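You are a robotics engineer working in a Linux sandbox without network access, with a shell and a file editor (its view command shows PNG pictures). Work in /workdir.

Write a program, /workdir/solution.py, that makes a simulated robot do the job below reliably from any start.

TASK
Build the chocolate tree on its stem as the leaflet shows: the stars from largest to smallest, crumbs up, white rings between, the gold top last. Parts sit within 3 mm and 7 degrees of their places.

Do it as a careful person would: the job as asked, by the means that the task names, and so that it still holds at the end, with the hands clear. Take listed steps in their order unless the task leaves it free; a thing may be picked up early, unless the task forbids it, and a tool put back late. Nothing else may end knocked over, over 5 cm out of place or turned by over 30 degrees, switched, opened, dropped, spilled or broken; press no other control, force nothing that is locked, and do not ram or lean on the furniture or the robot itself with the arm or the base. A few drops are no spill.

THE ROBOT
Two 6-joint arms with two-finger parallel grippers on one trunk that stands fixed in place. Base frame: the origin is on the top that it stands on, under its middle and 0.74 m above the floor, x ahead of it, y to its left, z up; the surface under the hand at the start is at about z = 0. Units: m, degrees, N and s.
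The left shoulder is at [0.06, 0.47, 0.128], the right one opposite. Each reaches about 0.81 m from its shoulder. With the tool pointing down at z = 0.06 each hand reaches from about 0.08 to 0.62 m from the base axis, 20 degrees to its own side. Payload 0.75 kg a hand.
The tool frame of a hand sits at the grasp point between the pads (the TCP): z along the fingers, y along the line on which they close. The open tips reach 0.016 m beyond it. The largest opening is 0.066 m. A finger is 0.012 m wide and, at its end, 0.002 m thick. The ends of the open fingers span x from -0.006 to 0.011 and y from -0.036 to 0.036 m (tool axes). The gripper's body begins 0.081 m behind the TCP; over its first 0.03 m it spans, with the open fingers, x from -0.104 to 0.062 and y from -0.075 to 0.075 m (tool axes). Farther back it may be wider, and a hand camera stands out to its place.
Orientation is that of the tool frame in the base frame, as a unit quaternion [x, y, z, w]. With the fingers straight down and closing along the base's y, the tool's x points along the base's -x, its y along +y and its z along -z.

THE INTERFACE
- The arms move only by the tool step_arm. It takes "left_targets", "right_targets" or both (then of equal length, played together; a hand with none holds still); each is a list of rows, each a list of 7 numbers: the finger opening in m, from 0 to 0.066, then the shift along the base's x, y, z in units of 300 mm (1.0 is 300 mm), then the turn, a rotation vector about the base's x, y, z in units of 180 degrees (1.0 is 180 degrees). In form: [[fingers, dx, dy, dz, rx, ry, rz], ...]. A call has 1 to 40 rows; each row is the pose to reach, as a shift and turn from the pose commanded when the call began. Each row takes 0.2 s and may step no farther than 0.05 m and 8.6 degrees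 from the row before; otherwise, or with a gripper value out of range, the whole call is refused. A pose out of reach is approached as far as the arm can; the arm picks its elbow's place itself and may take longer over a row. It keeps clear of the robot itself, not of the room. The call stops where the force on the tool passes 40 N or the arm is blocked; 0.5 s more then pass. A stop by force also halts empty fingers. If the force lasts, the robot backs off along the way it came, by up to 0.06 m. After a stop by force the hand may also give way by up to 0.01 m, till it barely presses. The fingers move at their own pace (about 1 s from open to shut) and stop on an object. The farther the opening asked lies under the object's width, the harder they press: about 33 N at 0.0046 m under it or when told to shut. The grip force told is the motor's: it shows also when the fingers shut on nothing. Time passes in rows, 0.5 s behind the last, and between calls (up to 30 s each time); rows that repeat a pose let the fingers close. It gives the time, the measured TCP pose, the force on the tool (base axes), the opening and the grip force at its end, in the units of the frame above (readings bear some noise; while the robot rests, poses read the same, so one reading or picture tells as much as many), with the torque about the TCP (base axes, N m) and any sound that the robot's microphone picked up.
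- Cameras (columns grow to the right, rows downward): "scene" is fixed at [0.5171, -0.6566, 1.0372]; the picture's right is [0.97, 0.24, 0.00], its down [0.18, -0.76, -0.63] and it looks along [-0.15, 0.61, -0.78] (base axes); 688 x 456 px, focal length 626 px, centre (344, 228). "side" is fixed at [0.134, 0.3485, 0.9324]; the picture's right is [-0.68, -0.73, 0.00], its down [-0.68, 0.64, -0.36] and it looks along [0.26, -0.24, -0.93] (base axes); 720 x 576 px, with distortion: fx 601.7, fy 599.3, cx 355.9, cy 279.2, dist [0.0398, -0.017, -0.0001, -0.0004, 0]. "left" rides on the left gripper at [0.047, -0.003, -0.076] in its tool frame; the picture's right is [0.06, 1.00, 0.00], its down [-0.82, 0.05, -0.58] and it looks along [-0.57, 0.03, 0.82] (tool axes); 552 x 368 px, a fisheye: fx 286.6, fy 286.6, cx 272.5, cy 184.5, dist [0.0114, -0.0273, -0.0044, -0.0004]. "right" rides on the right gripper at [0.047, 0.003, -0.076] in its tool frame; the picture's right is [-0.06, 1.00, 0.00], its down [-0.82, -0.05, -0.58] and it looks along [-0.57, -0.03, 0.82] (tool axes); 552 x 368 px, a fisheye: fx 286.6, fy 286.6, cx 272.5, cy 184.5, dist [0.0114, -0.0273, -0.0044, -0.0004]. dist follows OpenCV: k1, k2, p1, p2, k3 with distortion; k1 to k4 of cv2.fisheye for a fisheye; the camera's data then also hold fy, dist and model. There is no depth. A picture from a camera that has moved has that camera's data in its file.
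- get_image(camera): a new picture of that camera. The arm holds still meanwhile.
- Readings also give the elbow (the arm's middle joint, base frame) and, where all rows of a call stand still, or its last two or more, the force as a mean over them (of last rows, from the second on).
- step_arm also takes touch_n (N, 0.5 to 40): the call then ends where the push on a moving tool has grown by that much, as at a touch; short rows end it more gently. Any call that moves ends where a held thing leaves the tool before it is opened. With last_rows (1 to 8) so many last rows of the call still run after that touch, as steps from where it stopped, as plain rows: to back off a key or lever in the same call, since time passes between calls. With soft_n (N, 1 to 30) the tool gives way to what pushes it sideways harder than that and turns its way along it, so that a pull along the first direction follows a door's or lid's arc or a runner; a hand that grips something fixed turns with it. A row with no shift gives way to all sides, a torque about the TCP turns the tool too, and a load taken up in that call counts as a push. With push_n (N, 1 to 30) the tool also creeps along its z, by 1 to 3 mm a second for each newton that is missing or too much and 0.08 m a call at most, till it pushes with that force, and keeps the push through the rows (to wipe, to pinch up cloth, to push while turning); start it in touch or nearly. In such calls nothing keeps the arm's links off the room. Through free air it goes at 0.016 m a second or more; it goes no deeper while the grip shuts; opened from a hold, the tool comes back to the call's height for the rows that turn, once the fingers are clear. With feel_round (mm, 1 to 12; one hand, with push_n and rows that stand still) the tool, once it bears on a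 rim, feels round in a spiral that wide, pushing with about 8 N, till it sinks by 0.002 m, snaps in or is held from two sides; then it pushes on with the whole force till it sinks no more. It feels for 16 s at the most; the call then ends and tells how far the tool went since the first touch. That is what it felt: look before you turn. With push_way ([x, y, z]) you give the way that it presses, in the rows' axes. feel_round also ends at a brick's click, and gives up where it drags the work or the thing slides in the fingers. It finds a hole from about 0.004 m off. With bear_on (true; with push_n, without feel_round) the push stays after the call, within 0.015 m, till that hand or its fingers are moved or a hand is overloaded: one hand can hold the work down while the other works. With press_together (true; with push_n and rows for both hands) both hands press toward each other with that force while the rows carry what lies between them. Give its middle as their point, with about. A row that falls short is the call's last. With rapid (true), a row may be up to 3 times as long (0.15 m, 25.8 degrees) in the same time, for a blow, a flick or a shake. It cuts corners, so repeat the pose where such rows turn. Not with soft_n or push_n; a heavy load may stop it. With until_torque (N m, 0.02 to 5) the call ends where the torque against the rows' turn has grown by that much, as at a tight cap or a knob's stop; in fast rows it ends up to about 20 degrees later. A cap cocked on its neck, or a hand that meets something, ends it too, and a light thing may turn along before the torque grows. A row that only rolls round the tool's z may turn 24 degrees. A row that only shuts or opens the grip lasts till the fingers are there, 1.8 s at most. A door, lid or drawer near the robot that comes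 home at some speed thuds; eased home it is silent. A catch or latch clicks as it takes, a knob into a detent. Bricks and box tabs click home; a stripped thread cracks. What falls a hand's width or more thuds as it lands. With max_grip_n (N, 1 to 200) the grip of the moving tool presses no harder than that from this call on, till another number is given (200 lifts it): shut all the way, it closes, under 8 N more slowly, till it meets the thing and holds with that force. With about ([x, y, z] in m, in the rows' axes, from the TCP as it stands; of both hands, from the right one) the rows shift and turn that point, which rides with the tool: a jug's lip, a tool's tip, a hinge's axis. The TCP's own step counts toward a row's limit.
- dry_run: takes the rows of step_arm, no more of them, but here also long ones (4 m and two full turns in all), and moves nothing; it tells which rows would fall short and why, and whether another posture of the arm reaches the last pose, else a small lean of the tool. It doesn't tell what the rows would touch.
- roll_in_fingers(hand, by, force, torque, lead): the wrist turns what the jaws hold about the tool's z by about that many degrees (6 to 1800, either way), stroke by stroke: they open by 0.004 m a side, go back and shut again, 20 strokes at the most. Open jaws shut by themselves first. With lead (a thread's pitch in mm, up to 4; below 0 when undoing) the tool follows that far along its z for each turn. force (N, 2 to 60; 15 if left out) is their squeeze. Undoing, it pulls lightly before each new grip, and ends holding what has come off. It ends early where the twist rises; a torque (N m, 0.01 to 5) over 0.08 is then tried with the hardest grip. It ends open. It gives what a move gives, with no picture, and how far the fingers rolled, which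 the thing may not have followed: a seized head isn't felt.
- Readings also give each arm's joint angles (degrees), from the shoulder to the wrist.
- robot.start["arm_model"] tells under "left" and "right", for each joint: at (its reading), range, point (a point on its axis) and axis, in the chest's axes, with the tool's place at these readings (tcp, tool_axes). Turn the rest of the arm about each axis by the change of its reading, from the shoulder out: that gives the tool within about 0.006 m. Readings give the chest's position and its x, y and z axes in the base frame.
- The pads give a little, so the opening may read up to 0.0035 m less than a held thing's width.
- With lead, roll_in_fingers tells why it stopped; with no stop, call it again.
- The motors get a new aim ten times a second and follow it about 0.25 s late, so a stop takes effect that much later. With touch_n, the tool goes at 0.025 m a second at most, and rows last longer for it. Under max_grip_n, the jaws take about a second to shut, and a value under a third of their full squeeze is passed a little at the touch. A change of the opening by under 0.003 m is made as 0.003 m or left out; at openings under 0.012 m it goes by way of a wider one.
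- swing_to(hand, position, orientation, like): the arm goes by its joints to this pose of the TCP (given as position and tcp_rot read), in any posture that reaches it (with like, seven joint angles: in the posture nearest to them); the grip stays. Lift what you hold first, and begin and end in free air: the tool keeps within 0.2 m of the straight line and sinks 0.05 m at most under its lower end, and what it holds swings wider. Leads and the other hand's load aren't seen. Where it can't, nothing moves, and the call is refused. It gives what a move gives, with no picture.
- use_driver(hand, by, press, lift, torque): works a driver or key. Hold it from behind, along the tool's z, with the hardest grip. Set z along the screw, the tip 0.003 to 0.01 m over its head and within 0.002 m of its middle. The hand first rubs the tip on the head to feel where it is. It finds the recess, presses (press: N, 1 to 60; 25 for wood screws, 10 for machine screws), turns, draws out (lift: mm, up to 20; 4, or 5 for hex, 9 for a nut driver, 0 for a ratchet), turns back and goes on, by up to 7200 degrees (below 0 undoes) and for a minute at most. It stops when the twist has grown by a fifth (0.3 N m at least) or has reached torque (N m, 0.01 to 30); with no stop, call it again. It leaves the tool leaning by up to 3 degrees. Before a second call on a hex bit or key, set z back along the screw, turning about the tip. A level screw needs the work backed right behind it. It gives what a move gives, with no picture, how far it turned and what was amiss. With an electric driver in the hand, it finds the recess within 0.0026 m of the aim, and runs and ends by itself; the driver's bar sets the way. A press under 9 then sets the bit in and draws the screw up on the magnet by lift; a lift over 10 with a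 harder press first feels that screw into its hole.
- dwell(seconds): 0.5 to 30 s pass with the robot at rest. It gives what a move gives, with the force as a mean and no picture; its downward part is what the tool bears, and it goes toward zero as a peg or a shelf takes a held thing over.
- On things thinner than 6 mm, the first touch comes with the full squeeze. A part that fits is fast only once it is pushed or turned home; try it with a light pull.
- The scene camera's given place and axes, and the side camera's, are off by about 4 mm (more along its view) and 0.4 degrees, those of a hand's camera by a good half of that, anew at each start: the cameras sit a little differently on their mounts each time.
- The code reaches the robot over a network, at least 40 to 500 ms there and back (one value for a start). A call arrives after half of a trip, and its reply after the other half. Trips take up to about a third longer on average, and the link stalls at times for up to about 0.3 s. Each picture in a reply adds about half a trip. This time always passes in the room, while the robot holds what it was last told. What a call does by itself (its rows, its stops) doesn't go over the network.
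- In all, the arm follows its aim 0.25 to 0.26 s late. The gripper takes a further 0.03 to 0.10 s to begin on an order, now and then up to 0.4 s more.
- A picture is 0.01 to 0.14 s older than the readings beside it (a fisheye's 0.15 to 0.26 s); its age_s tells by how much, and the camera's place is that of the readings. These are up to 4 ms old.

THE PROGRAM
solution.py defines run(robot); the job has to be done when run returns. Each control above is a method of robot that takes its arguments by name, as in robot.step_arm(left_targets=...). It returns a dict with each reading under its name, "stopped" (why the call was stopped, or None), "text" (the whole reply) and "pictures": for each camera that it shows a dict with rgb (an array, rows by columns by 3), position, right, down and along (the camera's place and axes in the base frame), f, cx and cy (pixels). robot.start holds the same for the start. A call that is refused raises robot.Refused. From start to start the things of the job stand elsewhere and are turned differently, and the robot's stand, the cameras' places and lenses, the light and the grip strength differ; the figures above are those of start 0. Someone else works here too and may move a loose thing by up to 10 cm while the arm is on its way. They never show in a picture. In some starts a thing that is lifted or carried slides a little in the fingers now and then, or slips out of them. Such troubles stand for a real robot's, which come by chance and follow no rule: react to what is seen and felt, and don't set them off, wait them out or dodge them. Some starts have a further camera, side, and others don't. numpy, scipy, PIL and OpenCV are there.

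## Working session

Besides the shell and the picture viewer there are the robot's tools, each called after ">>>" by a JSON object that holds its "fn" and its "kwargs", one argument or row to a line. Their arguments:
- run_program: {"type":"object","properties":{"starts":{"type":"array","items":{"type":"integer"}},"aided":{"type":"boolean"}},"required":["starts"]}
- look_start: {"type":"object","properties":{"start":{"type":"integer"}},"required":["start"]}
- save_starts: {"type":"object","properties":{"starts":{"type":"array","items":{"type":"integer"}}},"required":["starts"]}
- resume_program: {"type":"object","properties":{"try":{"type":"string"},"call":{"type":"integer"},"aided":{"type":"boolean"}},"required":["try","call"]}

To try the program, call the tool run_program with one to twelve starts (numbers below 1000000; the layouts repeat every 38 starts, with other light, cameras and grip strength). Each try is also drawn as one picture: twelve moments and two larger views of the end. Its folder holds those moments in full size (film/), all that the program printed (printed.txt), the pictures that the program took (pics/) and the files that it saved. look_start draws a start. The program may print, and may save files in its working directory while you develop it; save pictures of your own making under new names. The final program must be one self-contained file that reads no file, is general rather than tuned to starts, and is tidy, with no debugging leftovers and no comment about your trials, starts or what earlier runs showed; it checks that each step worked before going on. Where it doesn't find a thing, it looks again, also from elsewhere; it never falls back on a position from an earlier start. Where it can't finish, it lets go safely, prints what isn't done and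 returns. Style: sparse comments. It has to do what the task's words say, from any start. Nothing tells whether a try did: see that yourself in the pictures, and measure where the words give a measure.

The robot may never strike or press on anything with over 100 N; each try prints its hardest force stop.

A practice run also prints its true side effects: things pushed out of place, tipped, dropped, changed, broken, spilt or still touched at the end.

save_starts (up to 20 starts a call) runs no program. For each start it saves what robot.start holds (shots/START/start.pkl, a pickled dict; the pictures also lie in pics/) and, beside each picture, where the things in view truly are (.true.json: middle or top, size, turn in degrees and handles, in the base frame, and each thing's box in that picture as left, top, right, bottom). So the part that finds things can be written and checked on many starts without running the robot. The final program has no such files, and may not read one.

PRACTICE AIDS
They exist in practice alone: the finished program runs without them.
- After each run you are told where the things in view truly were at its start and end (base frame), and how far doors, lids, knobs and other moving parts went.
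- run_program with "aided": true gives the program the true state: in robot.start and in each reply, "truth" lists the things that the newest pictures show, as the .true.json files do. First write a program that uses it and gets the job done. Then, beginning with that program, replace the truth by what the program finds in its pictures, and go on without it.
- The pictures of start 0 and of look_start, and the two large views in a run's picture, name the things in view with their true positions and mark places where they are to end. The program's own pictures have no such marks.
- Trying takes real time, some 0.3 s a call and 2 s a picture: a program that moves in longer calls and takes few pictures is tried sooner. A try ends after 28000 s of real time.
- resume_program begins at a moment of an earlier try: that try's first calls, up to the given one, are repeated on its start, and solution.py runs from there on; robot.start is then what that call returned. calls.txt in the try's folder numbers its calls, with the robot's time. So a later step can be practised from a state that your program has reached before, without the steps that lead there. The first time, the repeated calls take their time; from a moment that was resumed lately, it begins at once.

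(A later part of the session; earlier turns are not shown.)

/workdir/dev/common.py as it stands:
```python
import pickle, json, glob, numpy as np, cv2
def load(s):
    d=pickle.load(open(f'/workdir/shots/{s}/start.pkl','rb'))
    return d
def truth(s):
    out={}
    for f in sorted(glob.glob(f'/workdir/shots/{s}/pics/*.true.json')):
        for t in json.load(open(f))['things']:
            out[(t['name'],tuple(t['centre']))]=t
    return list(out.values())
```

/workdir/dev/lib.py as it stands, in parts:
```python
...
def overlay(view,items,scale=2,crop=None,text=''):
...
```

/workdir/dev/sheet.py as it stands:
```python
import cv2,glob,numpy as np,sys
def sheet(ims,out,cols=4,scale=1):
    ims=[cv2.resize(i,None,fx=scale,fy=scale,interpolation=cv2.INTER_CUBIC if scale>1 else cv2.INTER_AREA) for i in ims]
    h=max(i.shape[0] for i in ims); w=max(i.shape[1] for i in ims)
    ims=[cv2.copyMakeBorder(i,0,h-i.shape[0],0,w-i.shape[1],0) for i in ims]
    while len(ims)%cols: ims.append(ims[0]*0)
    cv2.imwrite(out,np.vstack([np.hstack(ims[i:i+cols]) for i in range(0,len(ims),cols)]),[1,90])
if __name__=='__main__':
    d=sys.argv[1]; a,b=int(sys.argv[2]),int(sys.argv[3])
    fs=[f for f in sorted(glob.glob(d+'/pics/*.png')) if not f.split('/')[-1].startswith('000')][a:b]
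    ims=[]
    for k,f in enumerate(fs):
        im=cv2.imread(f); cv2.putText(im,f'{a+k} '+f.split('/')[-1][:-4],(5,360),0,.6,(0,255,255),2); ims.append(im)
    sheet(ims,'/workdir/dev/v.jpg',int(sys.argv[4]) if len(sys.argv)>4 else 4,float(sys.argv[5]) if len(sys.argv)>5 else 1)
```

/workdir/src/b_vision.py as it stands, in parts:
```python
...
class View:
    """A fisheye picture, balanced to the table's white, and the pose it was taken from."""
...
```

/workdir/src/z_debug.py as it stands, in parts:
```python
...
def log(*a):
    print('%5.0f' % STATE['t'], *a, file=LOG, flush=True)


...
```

```bash
cd /workdir; cat src/e_job.py src/z_debug.py; cat dev/build.sh; cat dev/lib.py
```

```text
# ---------------------------------------------------------------- the job

# Upright cylinders (x, y, radius, top) that stand for the robot's trunk and shoulders.
ROBOT = [(0, 0, .058, .08), (-.02, 0, .035, 1), *[(.06, y, radius, top) for y in (-.47, .47)
                                                   for radius, top in ((.11, .02), (.066, .2))]]


@dataclass
class Plan:
    arm: Arm
    thing: Thing
    grasp: np.ndarray   # the tool's pose in the thing's frame
    pick_turn: float    # of the thing's frame, by its symmetry
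    place_turn: float
    cost: float
    spot: np.ndarray    # where on the table it is to go; None for the stem


class Builder:
    def __init__(self, robot):
        self.arms = [Arm(robot, 'left'), Arm(robot, 'right')]
        self.tree = Tree()
        self.leaflet = None
        self.loose = []

    # ---- getting about

    def posts(self, skip=None):
        x, y = self.tree.pose[:2, 3]
        posts = [(x, y, .008, STEM_TIP), *[(*apply(self.tree.pose, np.array([a, b, 0]))[:2], .03, .01)
                                           for a in (-.042, 0, .042) for b in (-.042, 0, .042)]]
        posts += [(x, y, part.kind.radius, part.pose[2, 3] + part.kind.height) for part in self.tree.stack]
        return ROBOT + posts + [(*thing.pose[:2, 3], thing.kind.radius, thing.kind.height)
                                for thing in self.loose if thing is not skip]

    def room(self, points, posts):
        """The least distance from these points to the posts and to the leaflet."""
        room = [np.maximum(norm(points[:, :2] - (x, y), axis=1) - radius, points[:, 2] - top).min()
                for x, y, radius, top in posts]
        if self.leaflet is not None:
            x, y, z = apply(inv(self.leaflet), points).T
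            face = z * np.cos(LEAFLET_SLOPE) - x * np.sin(LEAFLET_SLOPE)
            room.append(np.max([face, abs(y) - LEAFLET.radius, z - LEAFLET.height, x - .2], axis=0).min() - .003)
        return min(room, default=np.inf)

    def travel(self, arm, T):
        """Up, across over all things and round the leaflet, and down to T."""
        height = CRUISE + (arm.held.kind.pinch[2] if arm.held else 0)
        above = arm.within_reach(shift(z=.015) @ T)
        start, end = arm.lifted(arm.tool, height), arm.lifted(above, height)
        points = gripper_points(OPEN)
        if arm.held:
            points = np.vstack([points, *(corners for _, corners in moved(arm.held.pose, arm.held.kind.pieces))])
        ways = arm.way(start, end, .03)
        for back in (0, .05, .1, .15):
            middle = shift(x=-back) @ ways[(len(ways) - 1) // 2]
            if all(self.room(apply(T, points), []) > .02 for T in arm.way(start, middle, .03) + arm.way(middle, end, .03)):
                break
        else:
            back = 0
        arm.move(start, *([middle] if back else []), end, above)
        arm.settle(T)

    def lookouts(self, arm):
        ys = (.44, .33, .22, .11) if arm.side > 0 else (-.36, -.25, -.14, -.03)
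        return [arm.within_reach(hand((.25, y, .28), -90 * DEG * arm.side, -10 * DEG)) for y in ys]

    def park(self, arm):
        spot = self.lookouts(arm)[0]
        if apart(arm.tool, spot) > .03:
            self.travel(arm, spot)

    def use(self, arm):
        for other in self.arms:
            if other is not arm:
                self.park(other)

    def look_from(self, arm, poses):
        self.use(arm)
        views = []
        for T in poses:
            T = arm.within_reach(T)
            if np.isfinite(arm.strain(T)) and self.room(apply(T, gripper_points(OPEN)), ROBOT) > .02:
                self.travel(arm, T)
                views.append((arm, arm.look()))
        return views

    def sightings(self, views):
        return [(arm, view, T) for arm, view in views if (T := self.tree.find(view)) is not None]

    def get_bearings(self):
        views = []
        for arm in reversed(self.arms):
            found = self.look_from(arm, self.lookouts(arm))
            mounts = [gap(arm.mount, view.true_mount()) for _, view in found]
            change = np.median(mounts, axis=0)
            arm.mount = shift(*change[:3]) @ pose(arm.mount[:3, 3], (turn(*change[3:]) @ arm.mount)[:3, :3])
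            for _, view in found:
                view.mount = arm.mount
                view.stand_at(view.tool)
            views += found
        seen = self.sightings(views)
        if not seen:
            raise Trouble('the stem is nowhere to be seen')
        self.tree.pose = calibrate(seen)
        for arm in self.arms:
            middle = self.tree.pose[:3, 3] + (0, 0, .03)
            found = self.look_from(arm, [arm.watching(middle, arm.heading + swing * DEG, tilt, height)
                                         for swing, tilt, height in ((-45, -10, .22), (0, 10, .18), (45, -10, .22),
                                                                     (45, 15, .17), (0, -12, .2), (-45, 15, .17))])
            seen += self.sightings(found)
            views += found
        self.tree.pose = calibrate(seen)
        for arm, view in views:
            view.stand_at(arm.chain(view.joints + arm.offsets)[0])
        self.leaflet = find_leaflet([view for _, view in views])
        self.map_parts([view for _, view in views])

    def map_parts(self, views):
        wanted = [kind for kind, _ in ORDER[len(self.tree.stack):]]
        groups = []
        for view in views:
            for thing in find_parts(view, list(dict.fromkeys(wanted)), within=.36):
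                same = [group for group in groups if group[0].kind is thing.kind and apart(group[0].pose, thing.pose) < .018]
                if same:
                    same[0].append(thing)
                else:
                    groups.append([thing])
        self.loose = []
        for group in sorted(groups, key=lambda group: -sum(thing.score - .55 for thing in group)):
            best = max(group, key=lambda thing: thing.score)
            if best.kind in wanted and len(group) > 1 and all(apart(best.pose, other.pose) > .02 for other in self.loose):
                wanted.remove(best.kind)
                self.loose.append(best)

    # ---- planning

    def easiest(self, arm, kind, frame, hold, rise, posts):
        """The least cost of holding the kind at this frame and lifting it, and the frame's turn for that."""
        best = (np.inf, 0.0)
        points = gripper_points(kind.opening)
        angles = np.arange(0, 359 * DEG, kind.period or 20 * DEG)
        tools = [(angle, frame @ turn(z=angle) @ hold) for angle in angles]
        for angle, T in sorted(tools, key=lambda pair: abs(arm.heading_of(pair[1]) - arm.bearing(pair[1]))):
            if abs(arm.heading_of(T) - arm.heading) > 110 * DEG:
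                continue
            top = arm.lifted(T, CRUISE)
            room = min(self.room(apply(pose((T + t * (top - T))[:3, 3], T[:3, :3]), points), posts) for t in (0, .25, .5))
            cost = (max(0, .025 - room) / .008) ** 2
            if room > 0 and cost + ((arm.heading_of(T) - arm.bearing(T)) / (100 * DEG)) ** 2 < best[0]:
                best = min(best, (cost + max(arm.strain(T), arm.strain(shift(z=rise) @ T)), angle))
        return best

    def best_plan(self, thing, arms, spot=None):
        """The easiest way to take the thing to the stem, or to a spot on the table."""
        kind, seat, posts = thing.kind, self.tree.pose @ self.tree.seat(), self.posts(thing)
        best = Plan(arms[0], thing, None, 0, 0, np.inf, spot)
        for arm in arms:
            for rank, tilt in enumerate(kind.tilts):
                hold, cost = grasp(kind, tilt), rank * (1 + (spot is None and tilt > 0 and not kind.pinch[0])) / 2
                if spot is None:
                    place = self.easiest(arm, kind, seat, hold, STEM_TIP + .025 - seat[2, 3], ROBOT)
                else:
                    place = self.easiest(arm, kind, spot, hold, .05, posts)
                if cost + place[0] < best.cost:
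                    pick = self.easiest(arm, kind, thing.pose, hold, .07, posts)
                    if cost + place[0] + pick[0] < best.cost:
                        best = Plan(arm, thing, hold, pick[1], place[1], cost + place[0] + pick[0], spot)
        return best

    def free_spots(self, thing):
        """Clear places on the table, those first that both arms reach best."""
        posts, spots = self.posts(thing), []
        for x in np.arange(.11, .46, .02):
            for y in np.arange(-.2, .25, .02):
                room = self.room(np.array([(x, y, 0.0)]), posts) - thing.kind.radius
                far = max(norm(arm.pivots[0, :2] - (x, y)) for arm in self.arms)
                if room > .02:
                    spots.append((far + 2 * max(0, .05 - room) + max(0, .15 - apart(shift(x, y), self.tree.pose)), x, y))
        chosen = []
        for _, x, y in sorted(spots):
            if all(apart(shift(x, y), other) > .05 for other in chosen):
                chosen.append(shift(x, y))
        return chosen[:4]

    def relay_plan(self, thing):
        """One arm sets the thing down where the other, which reaches the stem better, can take it."""
        giver, taker = sorted(self.arms, key=lambda arm: -norm(arm.pivots[0, :2] - self.tree.pose[:2, 3]))
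        plans, lying = [], thing.pose
        for spot in self.free_spots(thing):
            spot = spot @ turn(z=(giver.bearing(spot) + taker.bearing(spot)) / 2 + 90 * DEG)
            plans.append(self.best_plan(thing, [giver], spot))
            thing.pose = spot
            plans[-1].cost += self.best_plan(thing, [taker]).cost + 2
            thing.pose = lying
        return plans

    def plan(self, kind):
        things = [thing for thing in self.loose if thing.kind is kind]
        if not things:
            raise Trouble(f'the {kind.name} is nowhere to be seen')
        plans = [self.best_plan(thing, self.arms) for thing in things]
        if min(plan.cost for plan in plans) > 4:
            plans += [plan for thing in things for plan in self.relay_plan(thing)]
        best = min(plans, key=lambda plan: plan.cost)
        if not np.isfinite(best.cost):
            raise Trouble(f'the {kind.name} is out of reach')
        return best

    # ---- picking up

    def see_part(self, arm, kind, frame):
        view = arm.look()
        fit = view.fit(kind.pieces, frame, spread(4, 4, 3, .3, .3, 4 if kind.period else .01), 12)
        if fit.score < .5:
            raise Trouble(f'the {kind.name} is no longer in its place')
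        return fit.pose

    def pick(self, plan):
        arm, thing, kind = plan.arm, plan.thing, plan.thing.kind
        self.use(arm)
        arm.grip = OPEN
        frame = thing.pose @ turn(z=plan.pick_turn)
        self.travel(arm, shift(z=.07) @ frame @ plan.grasp)
        found = find_parts(arm.look(), [kind], frame, .03)
        if not found:
            raise Trouble(f'the {kind.name} is no longer in its place')
        seen = min(found, key=lambda other: apart(other.pose, frame)).pose
        twist_off = wrap(yaw_of(seen) - yaw_of(frame), kind.period) if kind.period else 0
        frame = flat(*seen[:2, 3], yaw_of(frame) + twist_off, seen[2, 3])
        hover = shift(z=kind.height - kind.pinch[2] + .010)
        arm.move(shift(z=.015) @ hover @ frame @ plan.grasp)
        for _ in range(5):
            arm.settle(hover @ frame @ plan.grasp, 2)
            frame = self.see_part(arm, kind, frame)
            off = gap(arm.tool, hover @ frame @ plan.grasp)
            if norm(off[:2]) < .0012 and norm(off[3:]) < 1.5 * DEG:
                break
        arm.set_grip(kind.opening)
        arm.move(shift(z=.003) @ frame @ plan.grasp, pace=.006)
        for _ in range(3):
            frame = self.see_part(arm, kind, frame)
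            off = gap(arm.tool, frame @ plan.grasp)
            if off[2] > -.001:
                break
            arm.move(frame @ plan.grasp, pace=.004)
        arm.set_grip(0.0)
        if not kind.width - .005 < arm.opening < kind.width + .004:
            raise Trouble(f'the fingers did not close on the {kind.name}')
        arm.held = Thing(kind, inv(arm.tool) @ frame)
        self.loose.remove(thing)
        arm.move(shift(z=.04) @ arm.tool, pace=.012)
        self.see_held(arm, arm.look(), spread(2, 2, 1, 1, 1, 3))

    def see_held(self, arm, view, sigma, others=()):
        fit = view.fit(arm.held.kind.pieces, view.tool @ arm.held.pose, sigma, 8, others)
        arm.held.pose = inv(view.tool) @ fit.pose
        return fit

    def put_down(self, arm, spot):
        thing = arm.held
        self.travel(arm, shift(z=.03) @ spot @ inv(thing.pose))
        arm.move(shift(z=.005) @ spot @ inv(thing.pose), pace=.006)
        arm.move(shift(z=-.006) @ spot @ inv(thing.pose), pace=.002, touch_n=4)
        self.loose.append(Thing(thing.kind, flat(*(arm.tool @ thing.pose)[:2, 3], yaw_of(arm.tool @ thing.pose))))
        arm.set_grip(thing.kind.opening)
        arm.held = None
        arm.move(arm.within_reach(shift(z=.05) @ arm.tool), pace=.01)

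    # ---- threading

    def see_tree(self, arm, sigma, reach):
        view = arm.look()
        held = view.tool @ arm.held.pose
        pieces = self.tree.pieces(Thing(arm.held.kind, inv(self.tree.pose) @ held))
        fit = view.fit(pieces, self.tree.pose, sigma, reach, moved(held, arm.held.kind.pieces))
        if fit.score < .5:
            raise Trouble('the stem is no longer in its place')
        self.tree.pose = fit.pose
        self.see_held(arm, view, spread(.5, .3, .3, .3, .3, .5), moved(fit.pose, pieces))
        return inv(self.tree.pose) @ arm.tool @ arm.held.pose

    def thread(self, plan):
        arm, kind, seat = plan.arm, plan.thing.kind, self.tree.seat()
        yaw = yaw_of(seat) + plan.place_turn

        def over(height, back=0.0):
            return self.tree.pose @ flat(0, 0, yaw, height) @ shift(x=-back) @ inv(arm.held.pose)

        self.travel(arm, over(STEM_TIP + .03, .05 + kind.pinch[0]))
        for reach in (20,):
            self.see_tree(arm, spread(15, 15, 10, 1, 1, 4), reach)
        for _ in range(6):
            arm.settle(over(STEM_TIP + .008), 2)
            part = self.see_tree(arm, spread(3, 3, 2, .2, .2, 1), 8)
            if norm(part[:2, 3]) < .001 and abs(wrap(yaw_of(part) - yaw)) < 1.5 * DEG:
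                break
        bottom = max(seat[2, 3] + .002, STEM_TIP - .0965 + .002 if not kind.pinch[0] else 0)
        heights = [STEM_TIP - .008]
        heights += list(np.linspace(heights[0], bottom + .004, 2 + int((heights[0] - bottom) / .03))[1:]) + [bottom]
        for height in heights:
            arm.move(over(height), pace=.005)
            part = self.see_tree(arm, spread(3, 3, 2, .3, .3, 1), 8)
            if part[2, 3] > height + .005:
                raise Trouble(f'the {kind.name} does not go down the stem')
        arm.set_grip(min(OPEN, kind.opening + .002))
        arm.held = None
        arm.move(shift(z=STEM_TIP + .012 + kind.pinch[2] - apply(arm.tool, FINGERTIP)[2]) @ arm.tool, pace=.012)
        return Thing(kind, flat(0, 0, yaw_of(part), seat[2, 3]))

    def inspect(self, arm, part):
        arm.grip = OPEN
        self.travel(arm, arm.watching(self.tree.pose[:3, 3] + (0, 0, .05), arm.bearing(self.tree.pose), 15, CRUISE))
        view = arm.look()
        pieces = self.tree.pieces(part)
        fit = view.fit(pieces, self.tree.pose, spread(8, 8, 5, 1, 1, 3), 14, moved(self.tree.pose @ part.pose, part.kind.pieces))
        self.tree.pose = fit.pose
        fit = view.fit(part.kind.pieces, fit.pose @ part.pose, spread(.5, .5, 3, 1, 1, 5), 6, moved(fit.pose, pieces))
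        part.pose = inv(self.tree.pose) @ fit.pose
        self.tree.stack.append(part)

    def build(self):
        self.get_bearings()
        while len(self.tree.stack) < len(ORDER):
            plan = self.plan(ORDER[len(self.tree.stack)][0])
            self.pick(plan)
            if plan.spot is None:
                self.inspect(plan.arm, self.thread(plan))
            else:
                self.put_down(plan.arm, plan.spot @ turn(z=plan.place_turn))
        for arm in self.arms:
            self.park(arm)


def run(robot):
    builder = Builder(robot)
    try:
        builder.build()
    except Trouble as trouble:
        print('Not done:', trouble)


# ================= development only
import pickle, time, traceback
np.set_printoptions(suppress=True, linewidth=220, precision=1)
KK = np.array([1e3] * 3 + [1 / DEG] * 3)
LOG = open('log.txt', 'w'); STATE = {'n': 0, 't': 0, 'fits': [], 'views': [], 'depth': 0, 'truth': {}}


def log(*a):
    print('%5.0f' % STATE['t'], *a, file=LOG, flush=True)


def p6(T):
    return np.r_[T[:3, 3], rotvec(T @ turn(z=-yaw_of(T)))[:2], yaw_of(T)] * KK


def hook(cls, name, before=None, after=None):
    f = getattr(cls, name)

    def g(self, *a, **k):
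        if before: before(self, *a, **k)
        r = f(self, *a, **k)
        if after: after(self, r, *a, **k)
        return r
    setattr(cls, name, g)


class Spy:
    def __init__(s, robot):
        s.robot, s.start, s.Refused = robot, robot.start, robot.Refused; s.calls = 0

    def __getattr__(s, name):
        def call(**k):
            r = getattr(s.robot, name)(**k); s.calls += 1
            STATE['t'] = r.get('time_s', STATE['t']); STATE['last'] = r; STATE['calls'] = s.calls
            if r.get('stopped'): log('STOPPED call', s.calls, r['stopped'])
            if name == 'step_arm':
                h = 'left' if 'left_targets' in k else 'right'; STATE['force'] = np.array(r[h + '_force'])
                for line in r['text'].split('\n'):
                    if 'sound' in line.lower() or 'heard' in line.lower(): log('SOUND', line[:200])
            if name == 'get_image':
                STATE['n'] += 1; STATE['pic'] = {a: b for a, b in r['pictures'][k['camera']].items() if a != 'rgb'}
            for t in r.get('truth', []):
                key = (t['name'], tuple(np.round(np.array(t['centre']) * 400).astype(int)), round(t['tilt'] / 4))
                if key not in STATE['truth'] and 'stem' in t['name']: log('TRUTH', t['name'], t['centre'], t['yaw'], t['tilt'])
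                STATE['truth'][key] = 1
            return r
        return call


def after_look(arm, view):
    view.n = STATE['n']; b = STATE['b']
    STATE['views'].append(dict(n=view.n, arm=arm.name, pic=STATE['pic'], tool=view.tool, mount=view.mount, opening=view.opening, joints=arm.joints,
                               tree=b.tree.pose, stack=[(t.kind.name, t.pose) for t in b.tree.stack], call=STATE['calls'], truth=STATE['last'].get('truth'),
                               held=arm.held and (arm.held.kind.name, arm.held.pose)))


def after_fit(view, fit, pieces, guess, sigma, reach=8., others=()):
    import sys
    who = sys._getframe(2).f_code.co_name
    if who in ('<listcomp>', 'find', 'true_mount', 'find_parts', 'find_leaflet', '<genexpr>') or not hasattr(view, 'n'): return
    STATE['fits'].append((view.n, who, moved(fit.pose, pieces), list(others), fit.score))
    log('   #%d %s c%d n%d s%.2f' % (view.n, who, pieces[0][0], fit.points, fit.score), gap(guess, fit.pose) * KK)


hook(Arm, 'look', after=after_look)
hook(View, 'fit', after=after_fit)
hook(Arm, 'settle', after=lambda s, r, T, *a: log('   settle', gap(T, s.tool) * KK) if a else None)
hook(Arm, 'set_grip', after=lambda s, r, w, **k: log('   grip', w, s.opening, STATE['last'][s.name + '_grip_force']))
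hook(Builder, 'get_bearings', after=lambda s, r: log('bearings', [a.offsets / DEG for a in s.arms], 'tree', p6(s.tree.pose), 'leaflet', s.leaflet is not None and p6(s.leaflet)))
hook(Builder, 'map_parts', after=lambda s, r, *a, **k: log('map', [(t.kind.name, np.round(p6(t.pose)[[0, 1, 2, 5]]).tolist()) for t in s.loose]))
hook(Builder, 'plan', after=lambda s, p, k: log('PLAN call', STATE['calls'], k.name, p.arm.name, 'tilt %.0f cost %.1f' % (np.degrees(np.arctan2(p.grasp[0, 2], -p.grasp[2, 2])), p.cost), p6(p.thing.pose)[:2], p.spot is not None and p6(p.spot)[:2]))
hook(Builder, 'pick', after=lambda s, r, p: log(' held off nominal', p6(p.grasp @ p.arm.held.pose)))
hook(Builder, 'see_tree', after=lambda s, r, *a, **k: log('  part in tree', p6(r), 'F', STATE['force']))
hook(Builder, 'inspect', after=lambda s, r, arm, part: log(' INSPECT', r, p6(part.pose), 'tree', p6(s.tree.pose)))
hook(Trouble, '__init__', before=lambda s, *a: log('TROUBLE call', STATE.get('calls'), *a))
_calibrate = calibrate


def calibrate(seen):
    T = _calibrate(seen)
    g = np.array([gap(arm.chain(v.joints + arm.offsets)[0], T @ inv(P) @ v.tool) * KK for arm, v, P in seen])
    log('calib', [a.name[0] for a, _, _ in seen].count('l'), len(seen), 'rms', np.sqrt((g ** 2).mean(0)), 'max', abs(g).max(0))
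    return T


_run = run
hook(Builder, '__init__', after=lambda s, r, robot: STATE.update(b=s))


def run(robot):
    t0 = time.time()
    try:
        _run(Spy(robot))
    except Exception:
        log(traceback.format_exc()); print(traceback.format_exc()[-600:])
    log('real', time.time() - t0, 'cpu', time.process_time(), 'pics', STATE['n'], 'calls', STATE.get('calls'))
    pickle.dump((STATE['views'], STATE['fits']), open('log.pkl', 'wb'))
#!/bin/bash
cd /workdir/src
if [ "$1" = final ]; then cat [a-y]_*.py > ../solution.py; else cat [a-z]_*.py > ../solution.py; fi
python3 -m py_compile ../solution.py && wc -l ../solution.py
import glob, pickle, json
exec(''.join(open(f).read() for f in sorted(glob.glob('/workdir/src/[a-y]_*.py'))))
from common import load, truth
from sheet import sheet
np.set_printoptions(suppress=True,linewidth=200,precision=2)
def toolT(r,h): return pose(r[h+'_position'],Rotation.from_quat(r[h+'_tcp_rot']).as_matrix())
def camT(p): return pose(p['position'],Rotation.from_matrix(np.column_stack([p['right'],p['down'],p['along']])).as_matrix())
def kind_of(name):
    if 'stem' in name: return STAND
    if 'ring' in name: return RING
    if 'gold' in name: return TOP
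    for k in STARS:
        if name.split()[0]==k.name.split()[0]: return k
def things(tr): return [(kind_of(t['name']),flat(*t['centre'][:2],t['yaw']*DEG)) for t in tr if kind_of(t['name'])]
def overlay(view,items,scale=2,crop=None,text=''):
    im=np.clip(view.rgb[:,:,::-1]*200,0,255).astype(np.uint8)
    im=cv2.resize(im,None,fx=scale,fy=scale,interpolation=cv2.INTER_CUBIC)
    for pieces,others in items:
        for q in view.expected_edges(pieces,list(others))[1]:
            cv2.circle(im,tuple(np.round(((q+.5)*scale-.5)*16).astype(int)),12,(0,255,0),-1,cv2.LINE_AA,4)
    if crop is not None:
        c,r=crop; c=np.round(c*scale).astype(int); r=int(r*scale); im=cv2.copyMakeBorder(im,r,r,r,r,0)[max(0,c[1]):c[1]+2*r,max(0,c[0]):c[0]+2*r].copy()
    cv2.putText(im,text,(4,im.shape[0]-6),0,.55,(0,255,255),1,cv2.LINE_AA)
    return im
KK=np.array([1e3]*3+[1/DEG]*3)
def finger_mount(view):
    """temporary"""
    return view.mount
```

```bash
cd /workdir; ls runs runs/008*; grep -v '#' runs/008_start2/log.txt | cut -c1-200; echo; grep -v '#' runs/008_start3/log.txt | cut -c1-200
```

```text
runs:
002_start1
004_start0
005_start0
006_start0
007_start15
007_start3
007_start37
008_start2
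008_start3

runs/008_start2:
calls.txt
film
film.png
log.pkl
log.txt
pics
printed.txt
solution.py

runs/008_start3:
calls.txt
film
film.png
log.pkl
log.txt
pics
printed.txt
solution.py
    6 TRUTH chocolate tree stem [0.16, -0.004, 0.073] -79.0 0
   52 calib 3 6 rms [1.1 1.6 1.5 0.2 0.1 0.1] max [1.8 2.2 2.3 0.3 0.1 0.2]
  128 calib 8 16 rms [1.4 1.8 2.  0.2 0.2 0.1] max [3.  3.3 6.1 0.4 0.4 0.2]
  128 map [('white ring', [300.0, 86.0, -1.0, -0.0]), ('white ring', [308.0, -44.0, 0.0, 0.0]), ('large star', [181.0, -166.0, -0.0, 50.0]), ('largest star', [126.0, 159.0, 0.0, 36.0]), ('white ring',
  128 bearings [array([-0.2, -0.1, -0.4, -0.3,  2.1,  2.5]), array([ 0.1, -1.2,  1. ,  1.9, -1.2, -1. ])] tree [155.8  -3.6   0.    0.    0.  100.9] leaflet [360.3 -30.2   2.6  -0.2   0.5   5.3]
  128 PLAN call 57 largest star left tilt 10 cost 0.0 [126.3 158.8] False
  163    settle [ 0.4  0.1  0.7  0.2 -0.1 -0.1]
  164    grip 0.028 0.0279 0.0
  169    grip 0.0 0.0147 32.8
  171  held off nominal [ 1.6  0.4  1.2  0.2 -0.7  0.4]
  178   part in tree [  8.9   0.2 174.9  -0.2  -0.1 179.9] F [-0.2  1.9  0.7]
  181    settle [-0.3  0.2  0.4 -0.3 -0.3 -0.1]
  181   part in tree [  0.4   0.6 154.6  -0.2   0.3 179.9] F [-0.5 -1.2  4. ]
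  183   part in tree [  -0.7    0.6  140.6    0.3    0.4 -179.9] F [-0.9  1.1  7.6]
  185   part in tree [  -0.4    0.6  110.3    0.     0.1 -179.8] F [-0.5 -1.   3.8]
  188   part in tree [   0.8   -0.1   85.4    0.3    0.  -179.9] F [-0.4 -1.6  3.4]
  190   part in tree [  0.1  -0.1  59.9   0.1  -0.3 179.3] F [ 0.4 -1.3  4.1]
  193   part in tree [   0.3   -0.3   33.1    0.1    0.3 -179.9] F [-0.1 -1.5  3.8]
  194   part in tree [   0.4   -0.5   30.7   -0.2    0.1 -179.5] F [-0.6  2.8  6.6]
  196    grip 0.03 0.0296 0.1
  204  INSPECT None [   0.2   -0.6   30.4   -0.    -0.  -179.4] tree [157.7  -5.2  -0.9   0.   -0.1 100.9]
  204 PLAN call 95 white ring left tilt -6 cost 0.0 [240.6 153.3] False
  217    settle [ 0.1 -0.  -0.7  0.1 -0.  -0.3]
  219    grip 0.042 0.0418 0.1
  224    grip 0.0 0.0262 33.6
  225  held off nominal [ 1.1 -0.   1.3  0.1 -0.2  0.1]
  232   part in tree [ 48.5  -0.2 174.7  -0.1   0.4 179.9] F [0.2 0.3 1.9]
  238    settle [-3.3 -0.5 -7.3  0.7  0.4 -0.6]
  238   part in tree [ -0.    3.2 146.2   0.2  -0.6 179.4] F [  5.1 -21.    4.1]
  242    settle [-1.8 -0.5  0.6 -0.2  0.   0.2]
  242   part in tree [   0.3    1.9  154.3   -0.     0.2 -179.9] F [  5.7 -22.1   4.2]
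  247    settle [ 1.6  0.  -2.1  0.  -0.2  0.1]
  247   part in tree [  -0.8   -1.4  152.2   -0.1    0.1 -179.8] F [  4.4 -19.5   3.1]
  251    settle [-1.2 -0.3 -0.2 -0.1  0.1  0.1]
  251   part in tree [   0.2    0.7  153.9    0.1    0.1 -180. ] F [  3.7 -21.7   5.3]
  254   part in tree [   1.1    0.1  139.9    0.2    0.2 -179.9] F [  3.9 -17.5   3.6]
  256   part in tree [   0.6    0.   112.1    0.1    0.3 -179.9] F [  3.2 -14.3   2.9]
  259   part in tree [  0.5  -0.   93.9  -0.2   0.9 179.9] F [1.5 0.7 4.8]
  259 TROUBLE call 130 the white ring does not go down the stem
  259 real 373.0045790672302 cpu 21.961892466 pics 44 calls 130

    6 TRUTH chocolate tree stem [0.219, -0.019, 0.073] -99.0 0
   50 calib 3 6 rms [0.5 1.  0.4 0.2 0.1 0.1] max [0.7 1.4 0.6 0.3 0.1 0.2]
  137 calib 9 18 rms [1.2 1.5 0.8 0.2 0.3 0.1] max [2.8 2.9 1.7 0.4 0.7 0.4]
  137 map [('largest star', [239.0, 137.0, -1.0, 27.0]), ('white ring', [354.0, -60.0, 0.0, -0.0]), ('large star', [242.0, -176.0, -1.0, 30.0]), ('white ring', [346.0, 141.0, -1.0, -0.0]), ('white rin
  137 bearings [array([ 0.8,  0.1,  0.1, -5. ,  1.7, -1.6]), array([ 1.7,  0.3, -0.4, -1.4, -2.5, -0.3])] tree [220.5 -15.5   0.    0.    0.   81.6] leaflet [394.6  71.3   0.8   0.    0.2   3.5]
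  137 PLAN call 63 largest star left tilt 10 cost 0.4 [238.5 137.3] False
  178    settle [-0.5  0.2  1.5 -0.1  0.2 -0. ]
  180    grip 0.028 0.0281 0.1
  184    grip 0.0 0.0148 24.8
  186  held off nominal [ 0.5 -0.   0.2 -0.7 -0.4 -0. ]
  195   part in tree [  10.9   -4.   174.7    0.1   -0.5 -179.6] F [-1.6  2.7  1.5]
  200    settle [-1.  -0.3  0.4 -0.2 -0.  -0.1]
  200   part in tree [ -1.1   0.9 153.5  -0.2  -0.5 179.9] F [ 0.9 -1.8  3.9]
  206    settle [-0.3  0.2  0.8 -0.3 -0.1  0.2]
  206   part in tree [  -0.1    0.4  154.6   -0.3    0.1 -179.9] F [ 0.9 -2.3  4.2]
  208   part in tree [ -0.1   0.  138.9   0.   -0.4 179.3] F [ 0.3 -0.6  5.2]
  210   part in tree [   0.7    0.6  111.6   -0.3   -0.2 -179.8] F [ 1.6 -1.8  5. ]
  212   part in tree [  -0.2   -0.1   85.2   -0.1   -0.2 -179.7] F [1.3 0.3 5.1]
  215   part in tree [   0.    -0.    60.9    0.1    0.  -180. ] F [ 1.  -2.1  4.5]
  217   part in tree [ -0.1   0.3  33.2   0.3   0.4 179.7] F [ 0.2 -2.   4.4]
  218   part in tree [   0.1   -0.5   30.6    0.1    0.4 -179.9] F [ 3.3 -3.   5.9]
  220    grip 0.03 0.0299 0.1
  229  INSPECT None [   0.4   -0.7   30.1   -0.4    0.  -179.8] tree [220.5 -16.7  -1.6   0.1   0.2  81.7]
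  229 PLAN call 106 white ring left tilt 0 cost 0.5 [324.4 212.2] False
  244    settle [-1.1  1.2  0.5  0.3  0.1  0. ]
  250    settle [ 0.5  0.4 -0.4  0.1  0.1 -0.1]
  252    grip 0.042 0.0418 0.0
  256    grip 0.0 0.0259 24.7
  258  held off nominal [ 0.2  0.   1.2  0.1 -0.4 -0.3]
  265   part in tree [  45.2   13.9  165.1    0.6   -1.  -159.5] F [  6.1 -18.4   3.8]
  270    settle [ 0.6  0.9  1.8 -0.1  0.3 -0.1]
  270   part in tree [   0.8   -0.7  155.7    0.4    0.3 -160.2] F [  7.5 -21.8   5. ]
  275    settle [ 0.9 -1.2 -2.7  0.1  0.   0.2]
  275   part in tree [  -0.9   -0.9  151.4    0.     0.  -159.8] F [  8.5 -22.5   4.9]
  279    settle [-0.4 -0.7  0.5 -0.2 -0.2 -0. ]
  279   part in tree [  -0.6    0.3  154.3   -0.2    0.3 -160. ] F [  8.2 -23.7   5. ]
  281   part in tree [   1.2    0.2  139.3    0.    -0.  -160.2] F [  6.8 -20.    4.3]
  283   part in tree [   1.     0.6  109.5    0.1   -0.  -160.5] F [  6.7 -19.7   2.8]
  286   part in tree [   0.8    0.7   87.5   -0.3    0.6 -160. ] F [  5.1 -13.2   1.9]
  288   part in tree [   0.4    0.    65.    -0.3    0.3 -160.2] F [-0.6  1.2  4. ]
  288 TROUBLE call 144 the white ring does not go down the stem
  288 real 408.4871094226837 cpu 24.979070108 pics 48 calls 144
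```

```bash
cd /workdir; tail -n 22 runs/008_start2/calls.txt | cut -c1-260; ls dev
```

```text
109 225.5 s get_image
110 229.8 s step_arm
111 232.3 s step_arm
112 232.4 s get_image
113 235.8 s step_arm
114 237.7 s step_arm
115 237.8 s get_image
116 240.2 s step_arm
117 242.4 s step_arm
118 242.6 s get_image
119 245.0 s step_arm
120 247.0 s step_arm
121 247.2 s get_image
122 249.4 s step_arm
123 251.4 s step_arm
124 251.6 s get_image
125 253.5 s step_arm
126 253.7 s get_image
127 256.1 s step_arm
128 256.2 s get_image
129 258.6 s step_arm
130 258.7 s get_image
an1.py
an2.pkl
an2.py
an3.py
an4.py
an5.py
an6.pkl
an6.py
an7.py
an8.py
base.py
build.sh
common.py
leaf.py
lib.py
o0.txt
o1.txt
sheet.py
sheet_hand.jpg
sheet_scene_0.jpg
sheet_scene_1.jpg
sheet_scene_2.jpg
sheet_scene_3.jpg
sheet_side_0.jpg
sheet_side_1.jpg
sheet_side_2.jpg
sheet_side_3.jpg
t1.py
t2.py
t3.py
t4.py
t5.py
t6.py
t7.py
t8.py
v.jpg
v.png
v0.jpg
vis0.py
```

```bash
cd /workdir/dev; cat > q1.py <<'E'
from lib import *
import sys
for r in ('008_start2','008_start3'):
    views,fits=pickle.load(open(f'../runs/{r}/log.pkl','rb'))
    for v in views[-22:]:
        print(v['n'],v['arm'],v['call'],np.degrees(v['joints']).round(1),(v['tool'][:3,3]*1e3).round(0))
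s=load(2); print(np.round(s['arm_model']['left']['range'],1)); print(s['arm_model']['left']['point']); print(s['arm_model']['left']['axis']);print(s['arm_model']['left']['at'])
E
python3 q1.py
```

```text
23 left 76 [78.4  8.3 87.   0.6 73.9 -3.9] [147.  46. 194.]
24 left 78 [78.5 10.2 88.6  0.6 70.2 -3.8] [149.  38. 173.]
25 left 80 [78.3 11.  90.1  1.1 68.2 -3.7] [149.  37. 159.]
26 left 82 [78.3 12.5 93.8  1.  63.4 -3.9] [149.  37. 129.]
27 left 84 [78.3 13.7 97.   0.9 58.9 -3.9] [149.  38. 105.]
28 left 86 [78.3 15.8 99.   0.8 55.  -4.4] [149.  37.  79.]
29 left 88 [ 78.4  17.9 101.6   0.7  50.1  -3.7] [149.  38.  53.]
30 left 90 [ 78.7  18.2 101.6   0.   50.   -2.6] [149.  38.  50.]
31 left 95 [77.8 -4.8 98.3  0.6 68.3 -3.5] [143.  89. 225.]
32 left 98 [ 60.4  11.7 103.1   0.3  69.9  -2.1] [244. 148.  88.]
33 left 101 [ 60.6  16.2 107.2   0.3  61.1  -2.3] [243. 147.  38.]
34 left 104 [ 60.7  17.6 108.    0.4  58.8  -2.3] [242. 146.  25.]
35 left 106 [ 60.6  17.8 108.5   0.4  58.   -2.1] [243. 147.  22.]
36 left 109 [ 60.5  15.  106.6   0.6  64.4  -2.3] [240. 152.  50.]
37 left 112 [78.6 20.6 69.1  0.2 94.7 -3.6] [149.  39. 193.]
38 left 115 [79.  33.1 54.3  0.5 98.2 -3.7] [154.  -9. 165.]
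39 left 118 [78.9 32.6 53.6  0.4 98.7 -3.1] [156.  -9. 174.]
40 left 121 [78.5 32.8 53.6  0.2 98.6 -3.4] [159.  -9. 171.]
41 left 124 [78.8 32.7 53.5  0.4 98.8 -3.2] [156.  -8. 173.]
42 left 126 [78.7 32.1 57.3  0.4 95.5 -3.3] [157.  -7. 159.]
43 left 128 [78.7 32.1 62.5  0.3 90.  -3.3] [157.  -7. 131.]
44 left 130 [78.7 32.1 65.9  0.2 86.1 -3.4] [157.  -7. 113.]
27 left 89 [ 66.9  16.   79.5  10.   72.5 -29.9] [225.  25. 174.]
28 left 91 [ 66.5  16.9  81.1  10.5  70.6 -31.2] [226.  25. 159.]
29 left 93 [ 66.6  17.5  85.6  10.7  65.4 -31.1] [225.  26. 131.]
30 left 95 [ 66.5  19.   88.5  11.2  61.  -31.8] [225.  25. 105.]
31 left 97 [ 66.4  20.5  91.   11.8  56.8 -32.7] [225.  25.  81.]
32 left 99 [ 66.3  22.6  93.6  12.5  52.3 -34. ] [225.  26.  53.]
33 left 101 [ 66.3  22.7  93.8  12.2  51.7 -33.5] [226.  26.  51.]
34 left 106 [70.7  0.2 91.4  4.6 69.9  2. ] [194.  74. 227.]
35 left 109 [ 43.6   7.8 107.4   4.6  62.6 -13. ] [327. 210.  89.]
36 left 113 [ 44.   12.5 111.7   4.8  54.2 -13.5] [323. 210.  39.]
37 left 116 [ 43.8  12.7 111.5   5.   54.1 -14. ] [325. 209.  39.]
38 left 119 [ 43.9  14.2 112.7   5.2  51.2 -14. ] [324. 209.  24.]
39 left 121 [ 43.9  14.6 112.8   5.1  50.5 -13.5] [324. 208.  21.]
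40 left 124 [ 44.   11.9 110.4   4.8  57.7 -13.2] [321. 212.  48.]
41 left 127 [69.9 23.5 65.5  5.3 90.8 -5.3] [214.  27. 184.]
42 left 130 [70.7 34.1 49.7  5.5 94.8 -5.1] [222. -18. 174.]
43 left 133 [71.  34.7 49.6  5.1 94.5 -4.5] [222. -20. 170.]
44 left 136 [71.2 34.2 49.8  4.9 94.5 -4.5] [220. -20. 173.]
45 left 138 [71.1 33.9 53.2  4.9 91.8 -4.8] [221. -18. 158.]
46 left 140 [71.  33.9 58.9  5.1 86.1 -5.1] [220. -18. 128.]
47 left 142 [71.  34.  62.9  5.2 81.5 -4.6] [220. -18. 106.]
48 left 144 [71.  34.9 65.5  5.  77.9 -4.5] [221. -19.  85.]
[[-175.  175.]
 [-104.   70.]
 [   0.    0.]
 [   2.  178.]
 [-175.  175.]
 [-105.  126.]
 [-175.  175.]]
[[0.06, 0.47, -0.048], [0.06, 0.47, 0.0], [0.06, 0.47, 0.0], [0.1937, 0.2711, 0.1901], [0.2995, 0.1138, 0.2538], [0.3524, 0.0352, 0.2857], [0.3513, 0.0367, 0.181]]
[[0.0, 0.0, -1.0], [0.8298, 0.558, 0.0], [0.0, 0.0, 0.0], [0.8298, 0.558, 0.0], [-0.5289, 0.7865, -0.3189], [0.83, 0.5578, -0.0007], [0.0106, -0.0145, 0.9998]]
[56.08, 40.36, 0.0, 31.04, 0.04, 109.63, 55.78]
```

View /workdir/runs/008_start2/film.png

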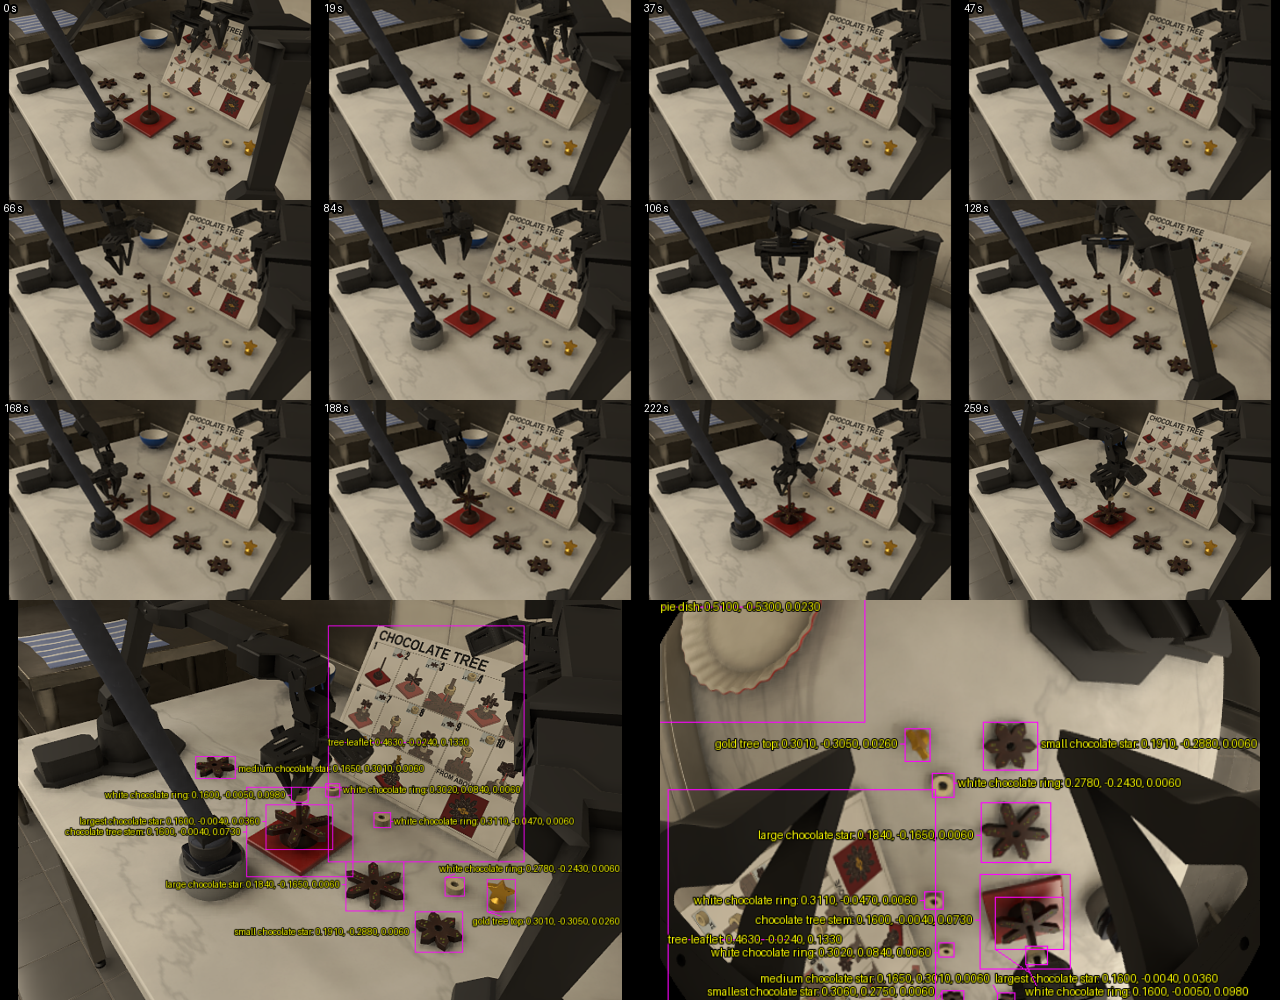

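```bash
cd /workdir; ls runs/008_start2/film runs/008_start2/pics | head -40; cat > dev/q2.py <<'E'
import cv2,glob,numpy as np
fs=sorted(glob.glob('/workdir/runs/008_start2/film/*'))
print([cv2.imread(f).shape for f in fs])
ims=[cv2.imread(f) for f in fs]
def cr(im,x,y,r=90): 
    c=im[max(0,y-r):y+r,x-r:x+r].astype(np.float32)/255
    return cv2.resize((c**.45*255).astype(np.uint8),(540,540),interpolation=cv2.INTER_CUBIC)
cv2.imwrite('/workdir/dev/v.jpg',np.hstack([cr(ims[9],340,190),cr(ims[11],340,190)]))
E
python3 dev/q2.py
```

```text
runs/008_start2/film:
00_0s.png
01_19s.png
02_37s.png
03_47s.png
04_66s.png
05_84s.png
06_106s.png
07_128s.png
08_168s.png
09_188s.png
10_222s.png
11_259s.png

runs/008_start2/pics:
000_left.json
000_left.png
000_right.json
000_right.png
000_scene.json
000_scene.png
000_side.json
000_side.png
007_right.json
007_right.png
011_right.json
011_right.png
015_right.json
015_right.png
022_left.json
022_left.png
025_left.json
025_left.png
029_left.json
029_left.png
033_left.json
033_left.png
038_left.json
038_left.png
042_left.json
[(400, 640, 3), (400, 640, 3), (400, 640, 3), (400, 640, 3), (400, 640, 3), (400, 640, 3), (400, 640, 3), (400, 640, 3), (400, 640, 3), (400, 640, 3), (400, 640, 3), (400, 640, 3)]
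```

View /workdir/dev/v.jpg

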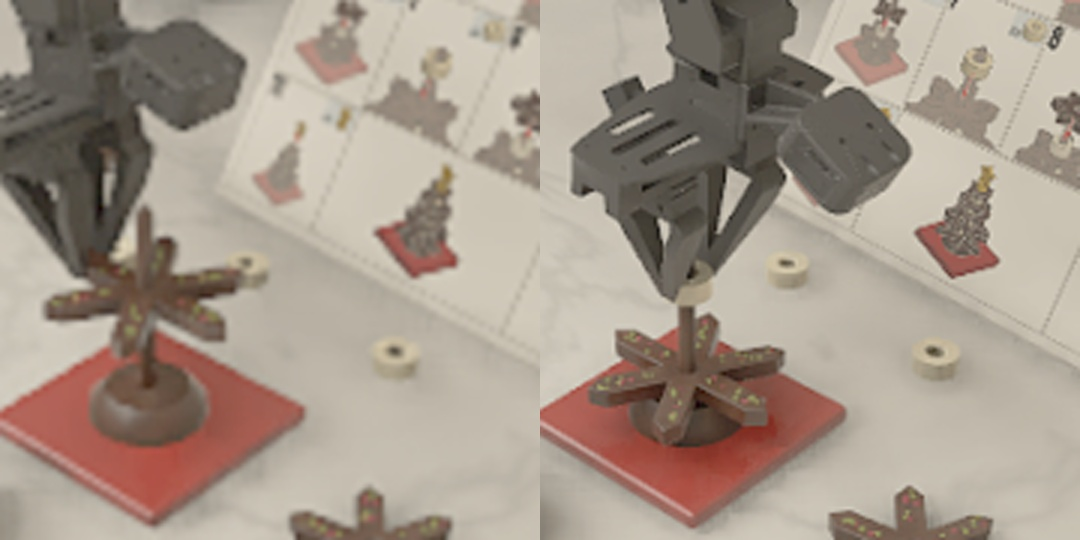

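```bash
cd /workdir; grep '#' runs/008_start2/log.txt | cut -c1-110 | awk 'NR%1==0' | head -60
```

```text
  163    #19 see_part c1 n309 s0.93 [ 0.3 -0.   0.8 -0.  -0.2  0.1]
  166    #20 see_part c1 n168 s0.83 [ 0.1 -0.   0.  -0.  -0.1  0. ]
  168    #21 see_part c1 n170 s0.81 [ 0.   0.1  0.6  0.   0.  -0. ]
  171    #22 see_held c1 n98 s0.87 [-4.1 -1.7 -0.2 -0.7 -0.1  0. ]
  178    #23 see_tree c2 n234 s1.00 [ 1.  -0.6 -0.2  0.1  0.1 -0. ]
  178    #23 see_held c1 n84 s0.92 [-0.1 -0.1 -0.1 -0.  -0.  -0.1]
  181    #24 see_tree c2 n253 s0.98 [ 0.5 -0.2 -0.1 -0.  -0.  -0. ]
  181    #24 see_held c1 n82 s0.82 [-0.  -0.1 -0.1 -0.  -0.  -0.1]
  183    #25 see_tree c2 n252 s1.00 [-0.1 -0.2  0.1 -0.  -0.   0.1]
  183    #25 see_held c1 n74 s0.82 [ 0.1 -0.6  0.4 -0.4 -0.  -0.1]
  185    #26 see_tree c2 n254 s0.98 [-0.3 -0.2  0.  -0.   0.3 -0.1]
  185    #26 see_held c1 n73 s0.79 [ 0.1 -0.2 -0.  -0.1  0.1  0.1]
  188    #27 see_tree c2 n295 s0.91 [ 0.1 -0.4  0.5 -0.  -0.4 -0. ]
  188    #27 see_held c1 n61 s0.72 [-0.1  0.2 -0.3  0.1  0.  -0.1]
  190    #28 see_tree c2 n300 s0.94 [ 0.1 -0.3 -0.2  0.   0.   0.1]
  190    #28 see_held c1 n55 s0.42 [ 0.  -0.3  0.   0.1  0.  -0.2]
  193    #29 see_tree c2 n250 s0.89 [-0.2  0.6  0.3  0.1 -0.  -0. ]
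  193    #29 see_held c1 n83 s0.90 [-0.1  0.7  0.2 -0.4 -0.1  0.1]
  194    #30 see_tree c2 n254 s0.86 [ 0.2  0.   0.1 -0.1 -0.1 -0. ]
  194    #30 see_held c1 n78 s0.88 [-0.   0.1  0.1 -0.1 -0.   0. ]
  204    #31 inspect c2 n231 s0.95 [ 0.7 -0.3 -1.5  0.   0.   0. ]
  204    #31 inspect c1 n142 s0.96 [ 0.6  0.3  2.4  0.  -0.   0.1]
  217    #33 see_part c3 n91 s1.00 [-0.1  0.4  1.5 -0.   0.   0. ]
  220    #34 see_part c3 n102 s1.00 [ 0.1 -0.2  0.1  0.  -0.   0. ]
  222    #35 see_part c3 n106 s0.99 [ 0.1 -0.   0.3  0.  -0.   0. ]
  225    #36 see_held c3 n71 s0.97 [-0.1 -0.  -0.3 -0.1 -0.2  0.3]
  232    #37 see_tree c2 n232 s0.96 [-1.   1.8  1.1  0.2  0.1 -0.2]
  232    #37 see_held c3 n68 s0.93 [ 0.   0.1 -0.  -0.  -0.   0. ]
  238    #38 see_tree c2 n339 s0.86 [-0.2  0.6  0.7  0.1  0.  -0. ]
  238    #38 see_held c3 n69 s1.00 [ 0.  -0.   0.1 -0.  -0.   0. ]
  242    #39 see_tree c2 n341 s0.86 [-0.  -0.5  0.3 -0.   0.1  0.1]
  242    #39 see_held c3 n70 s1.00 [-0.  0.  0. -0.  0. -0.]
  247    #40 see_tree c2 n319 s0.86 [ 0.5  0.7 -0.3  0.1 -0.1 -0.1]
  247    #40 see_held c3 n68 s1.00 [-0.  0.  0. -0. -0.  0.]
  251    #41 see_tree c2 n341 s0.87 [-0.4 -0.2 -0.   0.  -0.   0.1]
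  251    #41 see_held c3 n68 s1.00 [-0.  0.  0. -0. -0. -0.]
  254    #42 see_tree c2 n320 s0.87 [ 0.  -0.1 -0.2 -0.  -0.  -0.1]
  254    #42 see_held c3 n71 s1.00 [ 0. -0. -0. -0.  0.  0.]
  256    #43 see_tree c2 n373 s0.78 [ 0.1 -0.3  0.1 -0.2 -0.1  0.1]
  256    #43 see_held c3 n56 s0.98 [-0.  0. -0. -0. -0. -0.]
  259    #44 see_tree c2 n425 s0.78 [-0.4 -0.   0.2  0.   0.2  0. ]
  259    #44 see_held c3 n52 s0.87 [-0.  -0.  -0.1 -0.  -0.  -0. ]
```

```bash
cd /workdir/dev; cat > q3.py <<'E'
from lib import *
import sys
from PIL import Image
def getview(run,v):
    pic=dict(v['pic']); pic['rgb']=np.array(Image.open(f"/workdir/runs/{run}/pics/{v['call']:03d}_{v['arm']}.png").convert('RGB'))
    return View(pic,v['tool'],v['mount'],v['opening'])
r='008_start2'
views,fits=pickle.load(open(f'../runs/{r}/log.pkl','rb'))
ims=[]
for v in views[17:22]:
    print(v['n'],v['call'],(v['tool'][:3,3]*1e3).round(1),np.degrees(v['joints']).round(2),v['opening'],[(t['centre'],t['yaw']) for t in v['truth'] if 'largest' in t['name']])
    view=getview(r,v)
    ims.append(overlay(view,[(p,o) for n,w,p,o,s in fits if n==v['n']],1.2,text=str(v['n'])))
sheet(ims[1:],'v.jpg',2)
E
python3 q3.py
```

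```text
18 62 [123.4 200.3  89.7] [ 75.87 -14.7  134.53   2.27  48.66 -12.16] 0.0659 [([0.131, 0.156, 0.006], -85.0)]Traceback (most recent call last):
  File "/workdir/dev/q3.py", line 12, in <module>
    view=getview(r,v)
  File "/workdir/dev/q3.py", line 5, in getview
    pic=dict(v['pic']); pic['rgb']=np.array(Image.open(f"/workdir/runs/{run}/pics/{v['call']:03d}_{v['arm']}.png").convert('RGB'))
                                            ~~~~~~~~~~^^^^^^^^^^^^^^^^^^^^^^^^^^^^^^^^^^^^^^^^^^^^^^^^^^^^^^^^^^^^
    fp = builtins.open(filename, "rb")
FileNotFoundError: [Errno 2] No such file or directory: '/workdir/runs/008_start2/pics/062_left.png'
```

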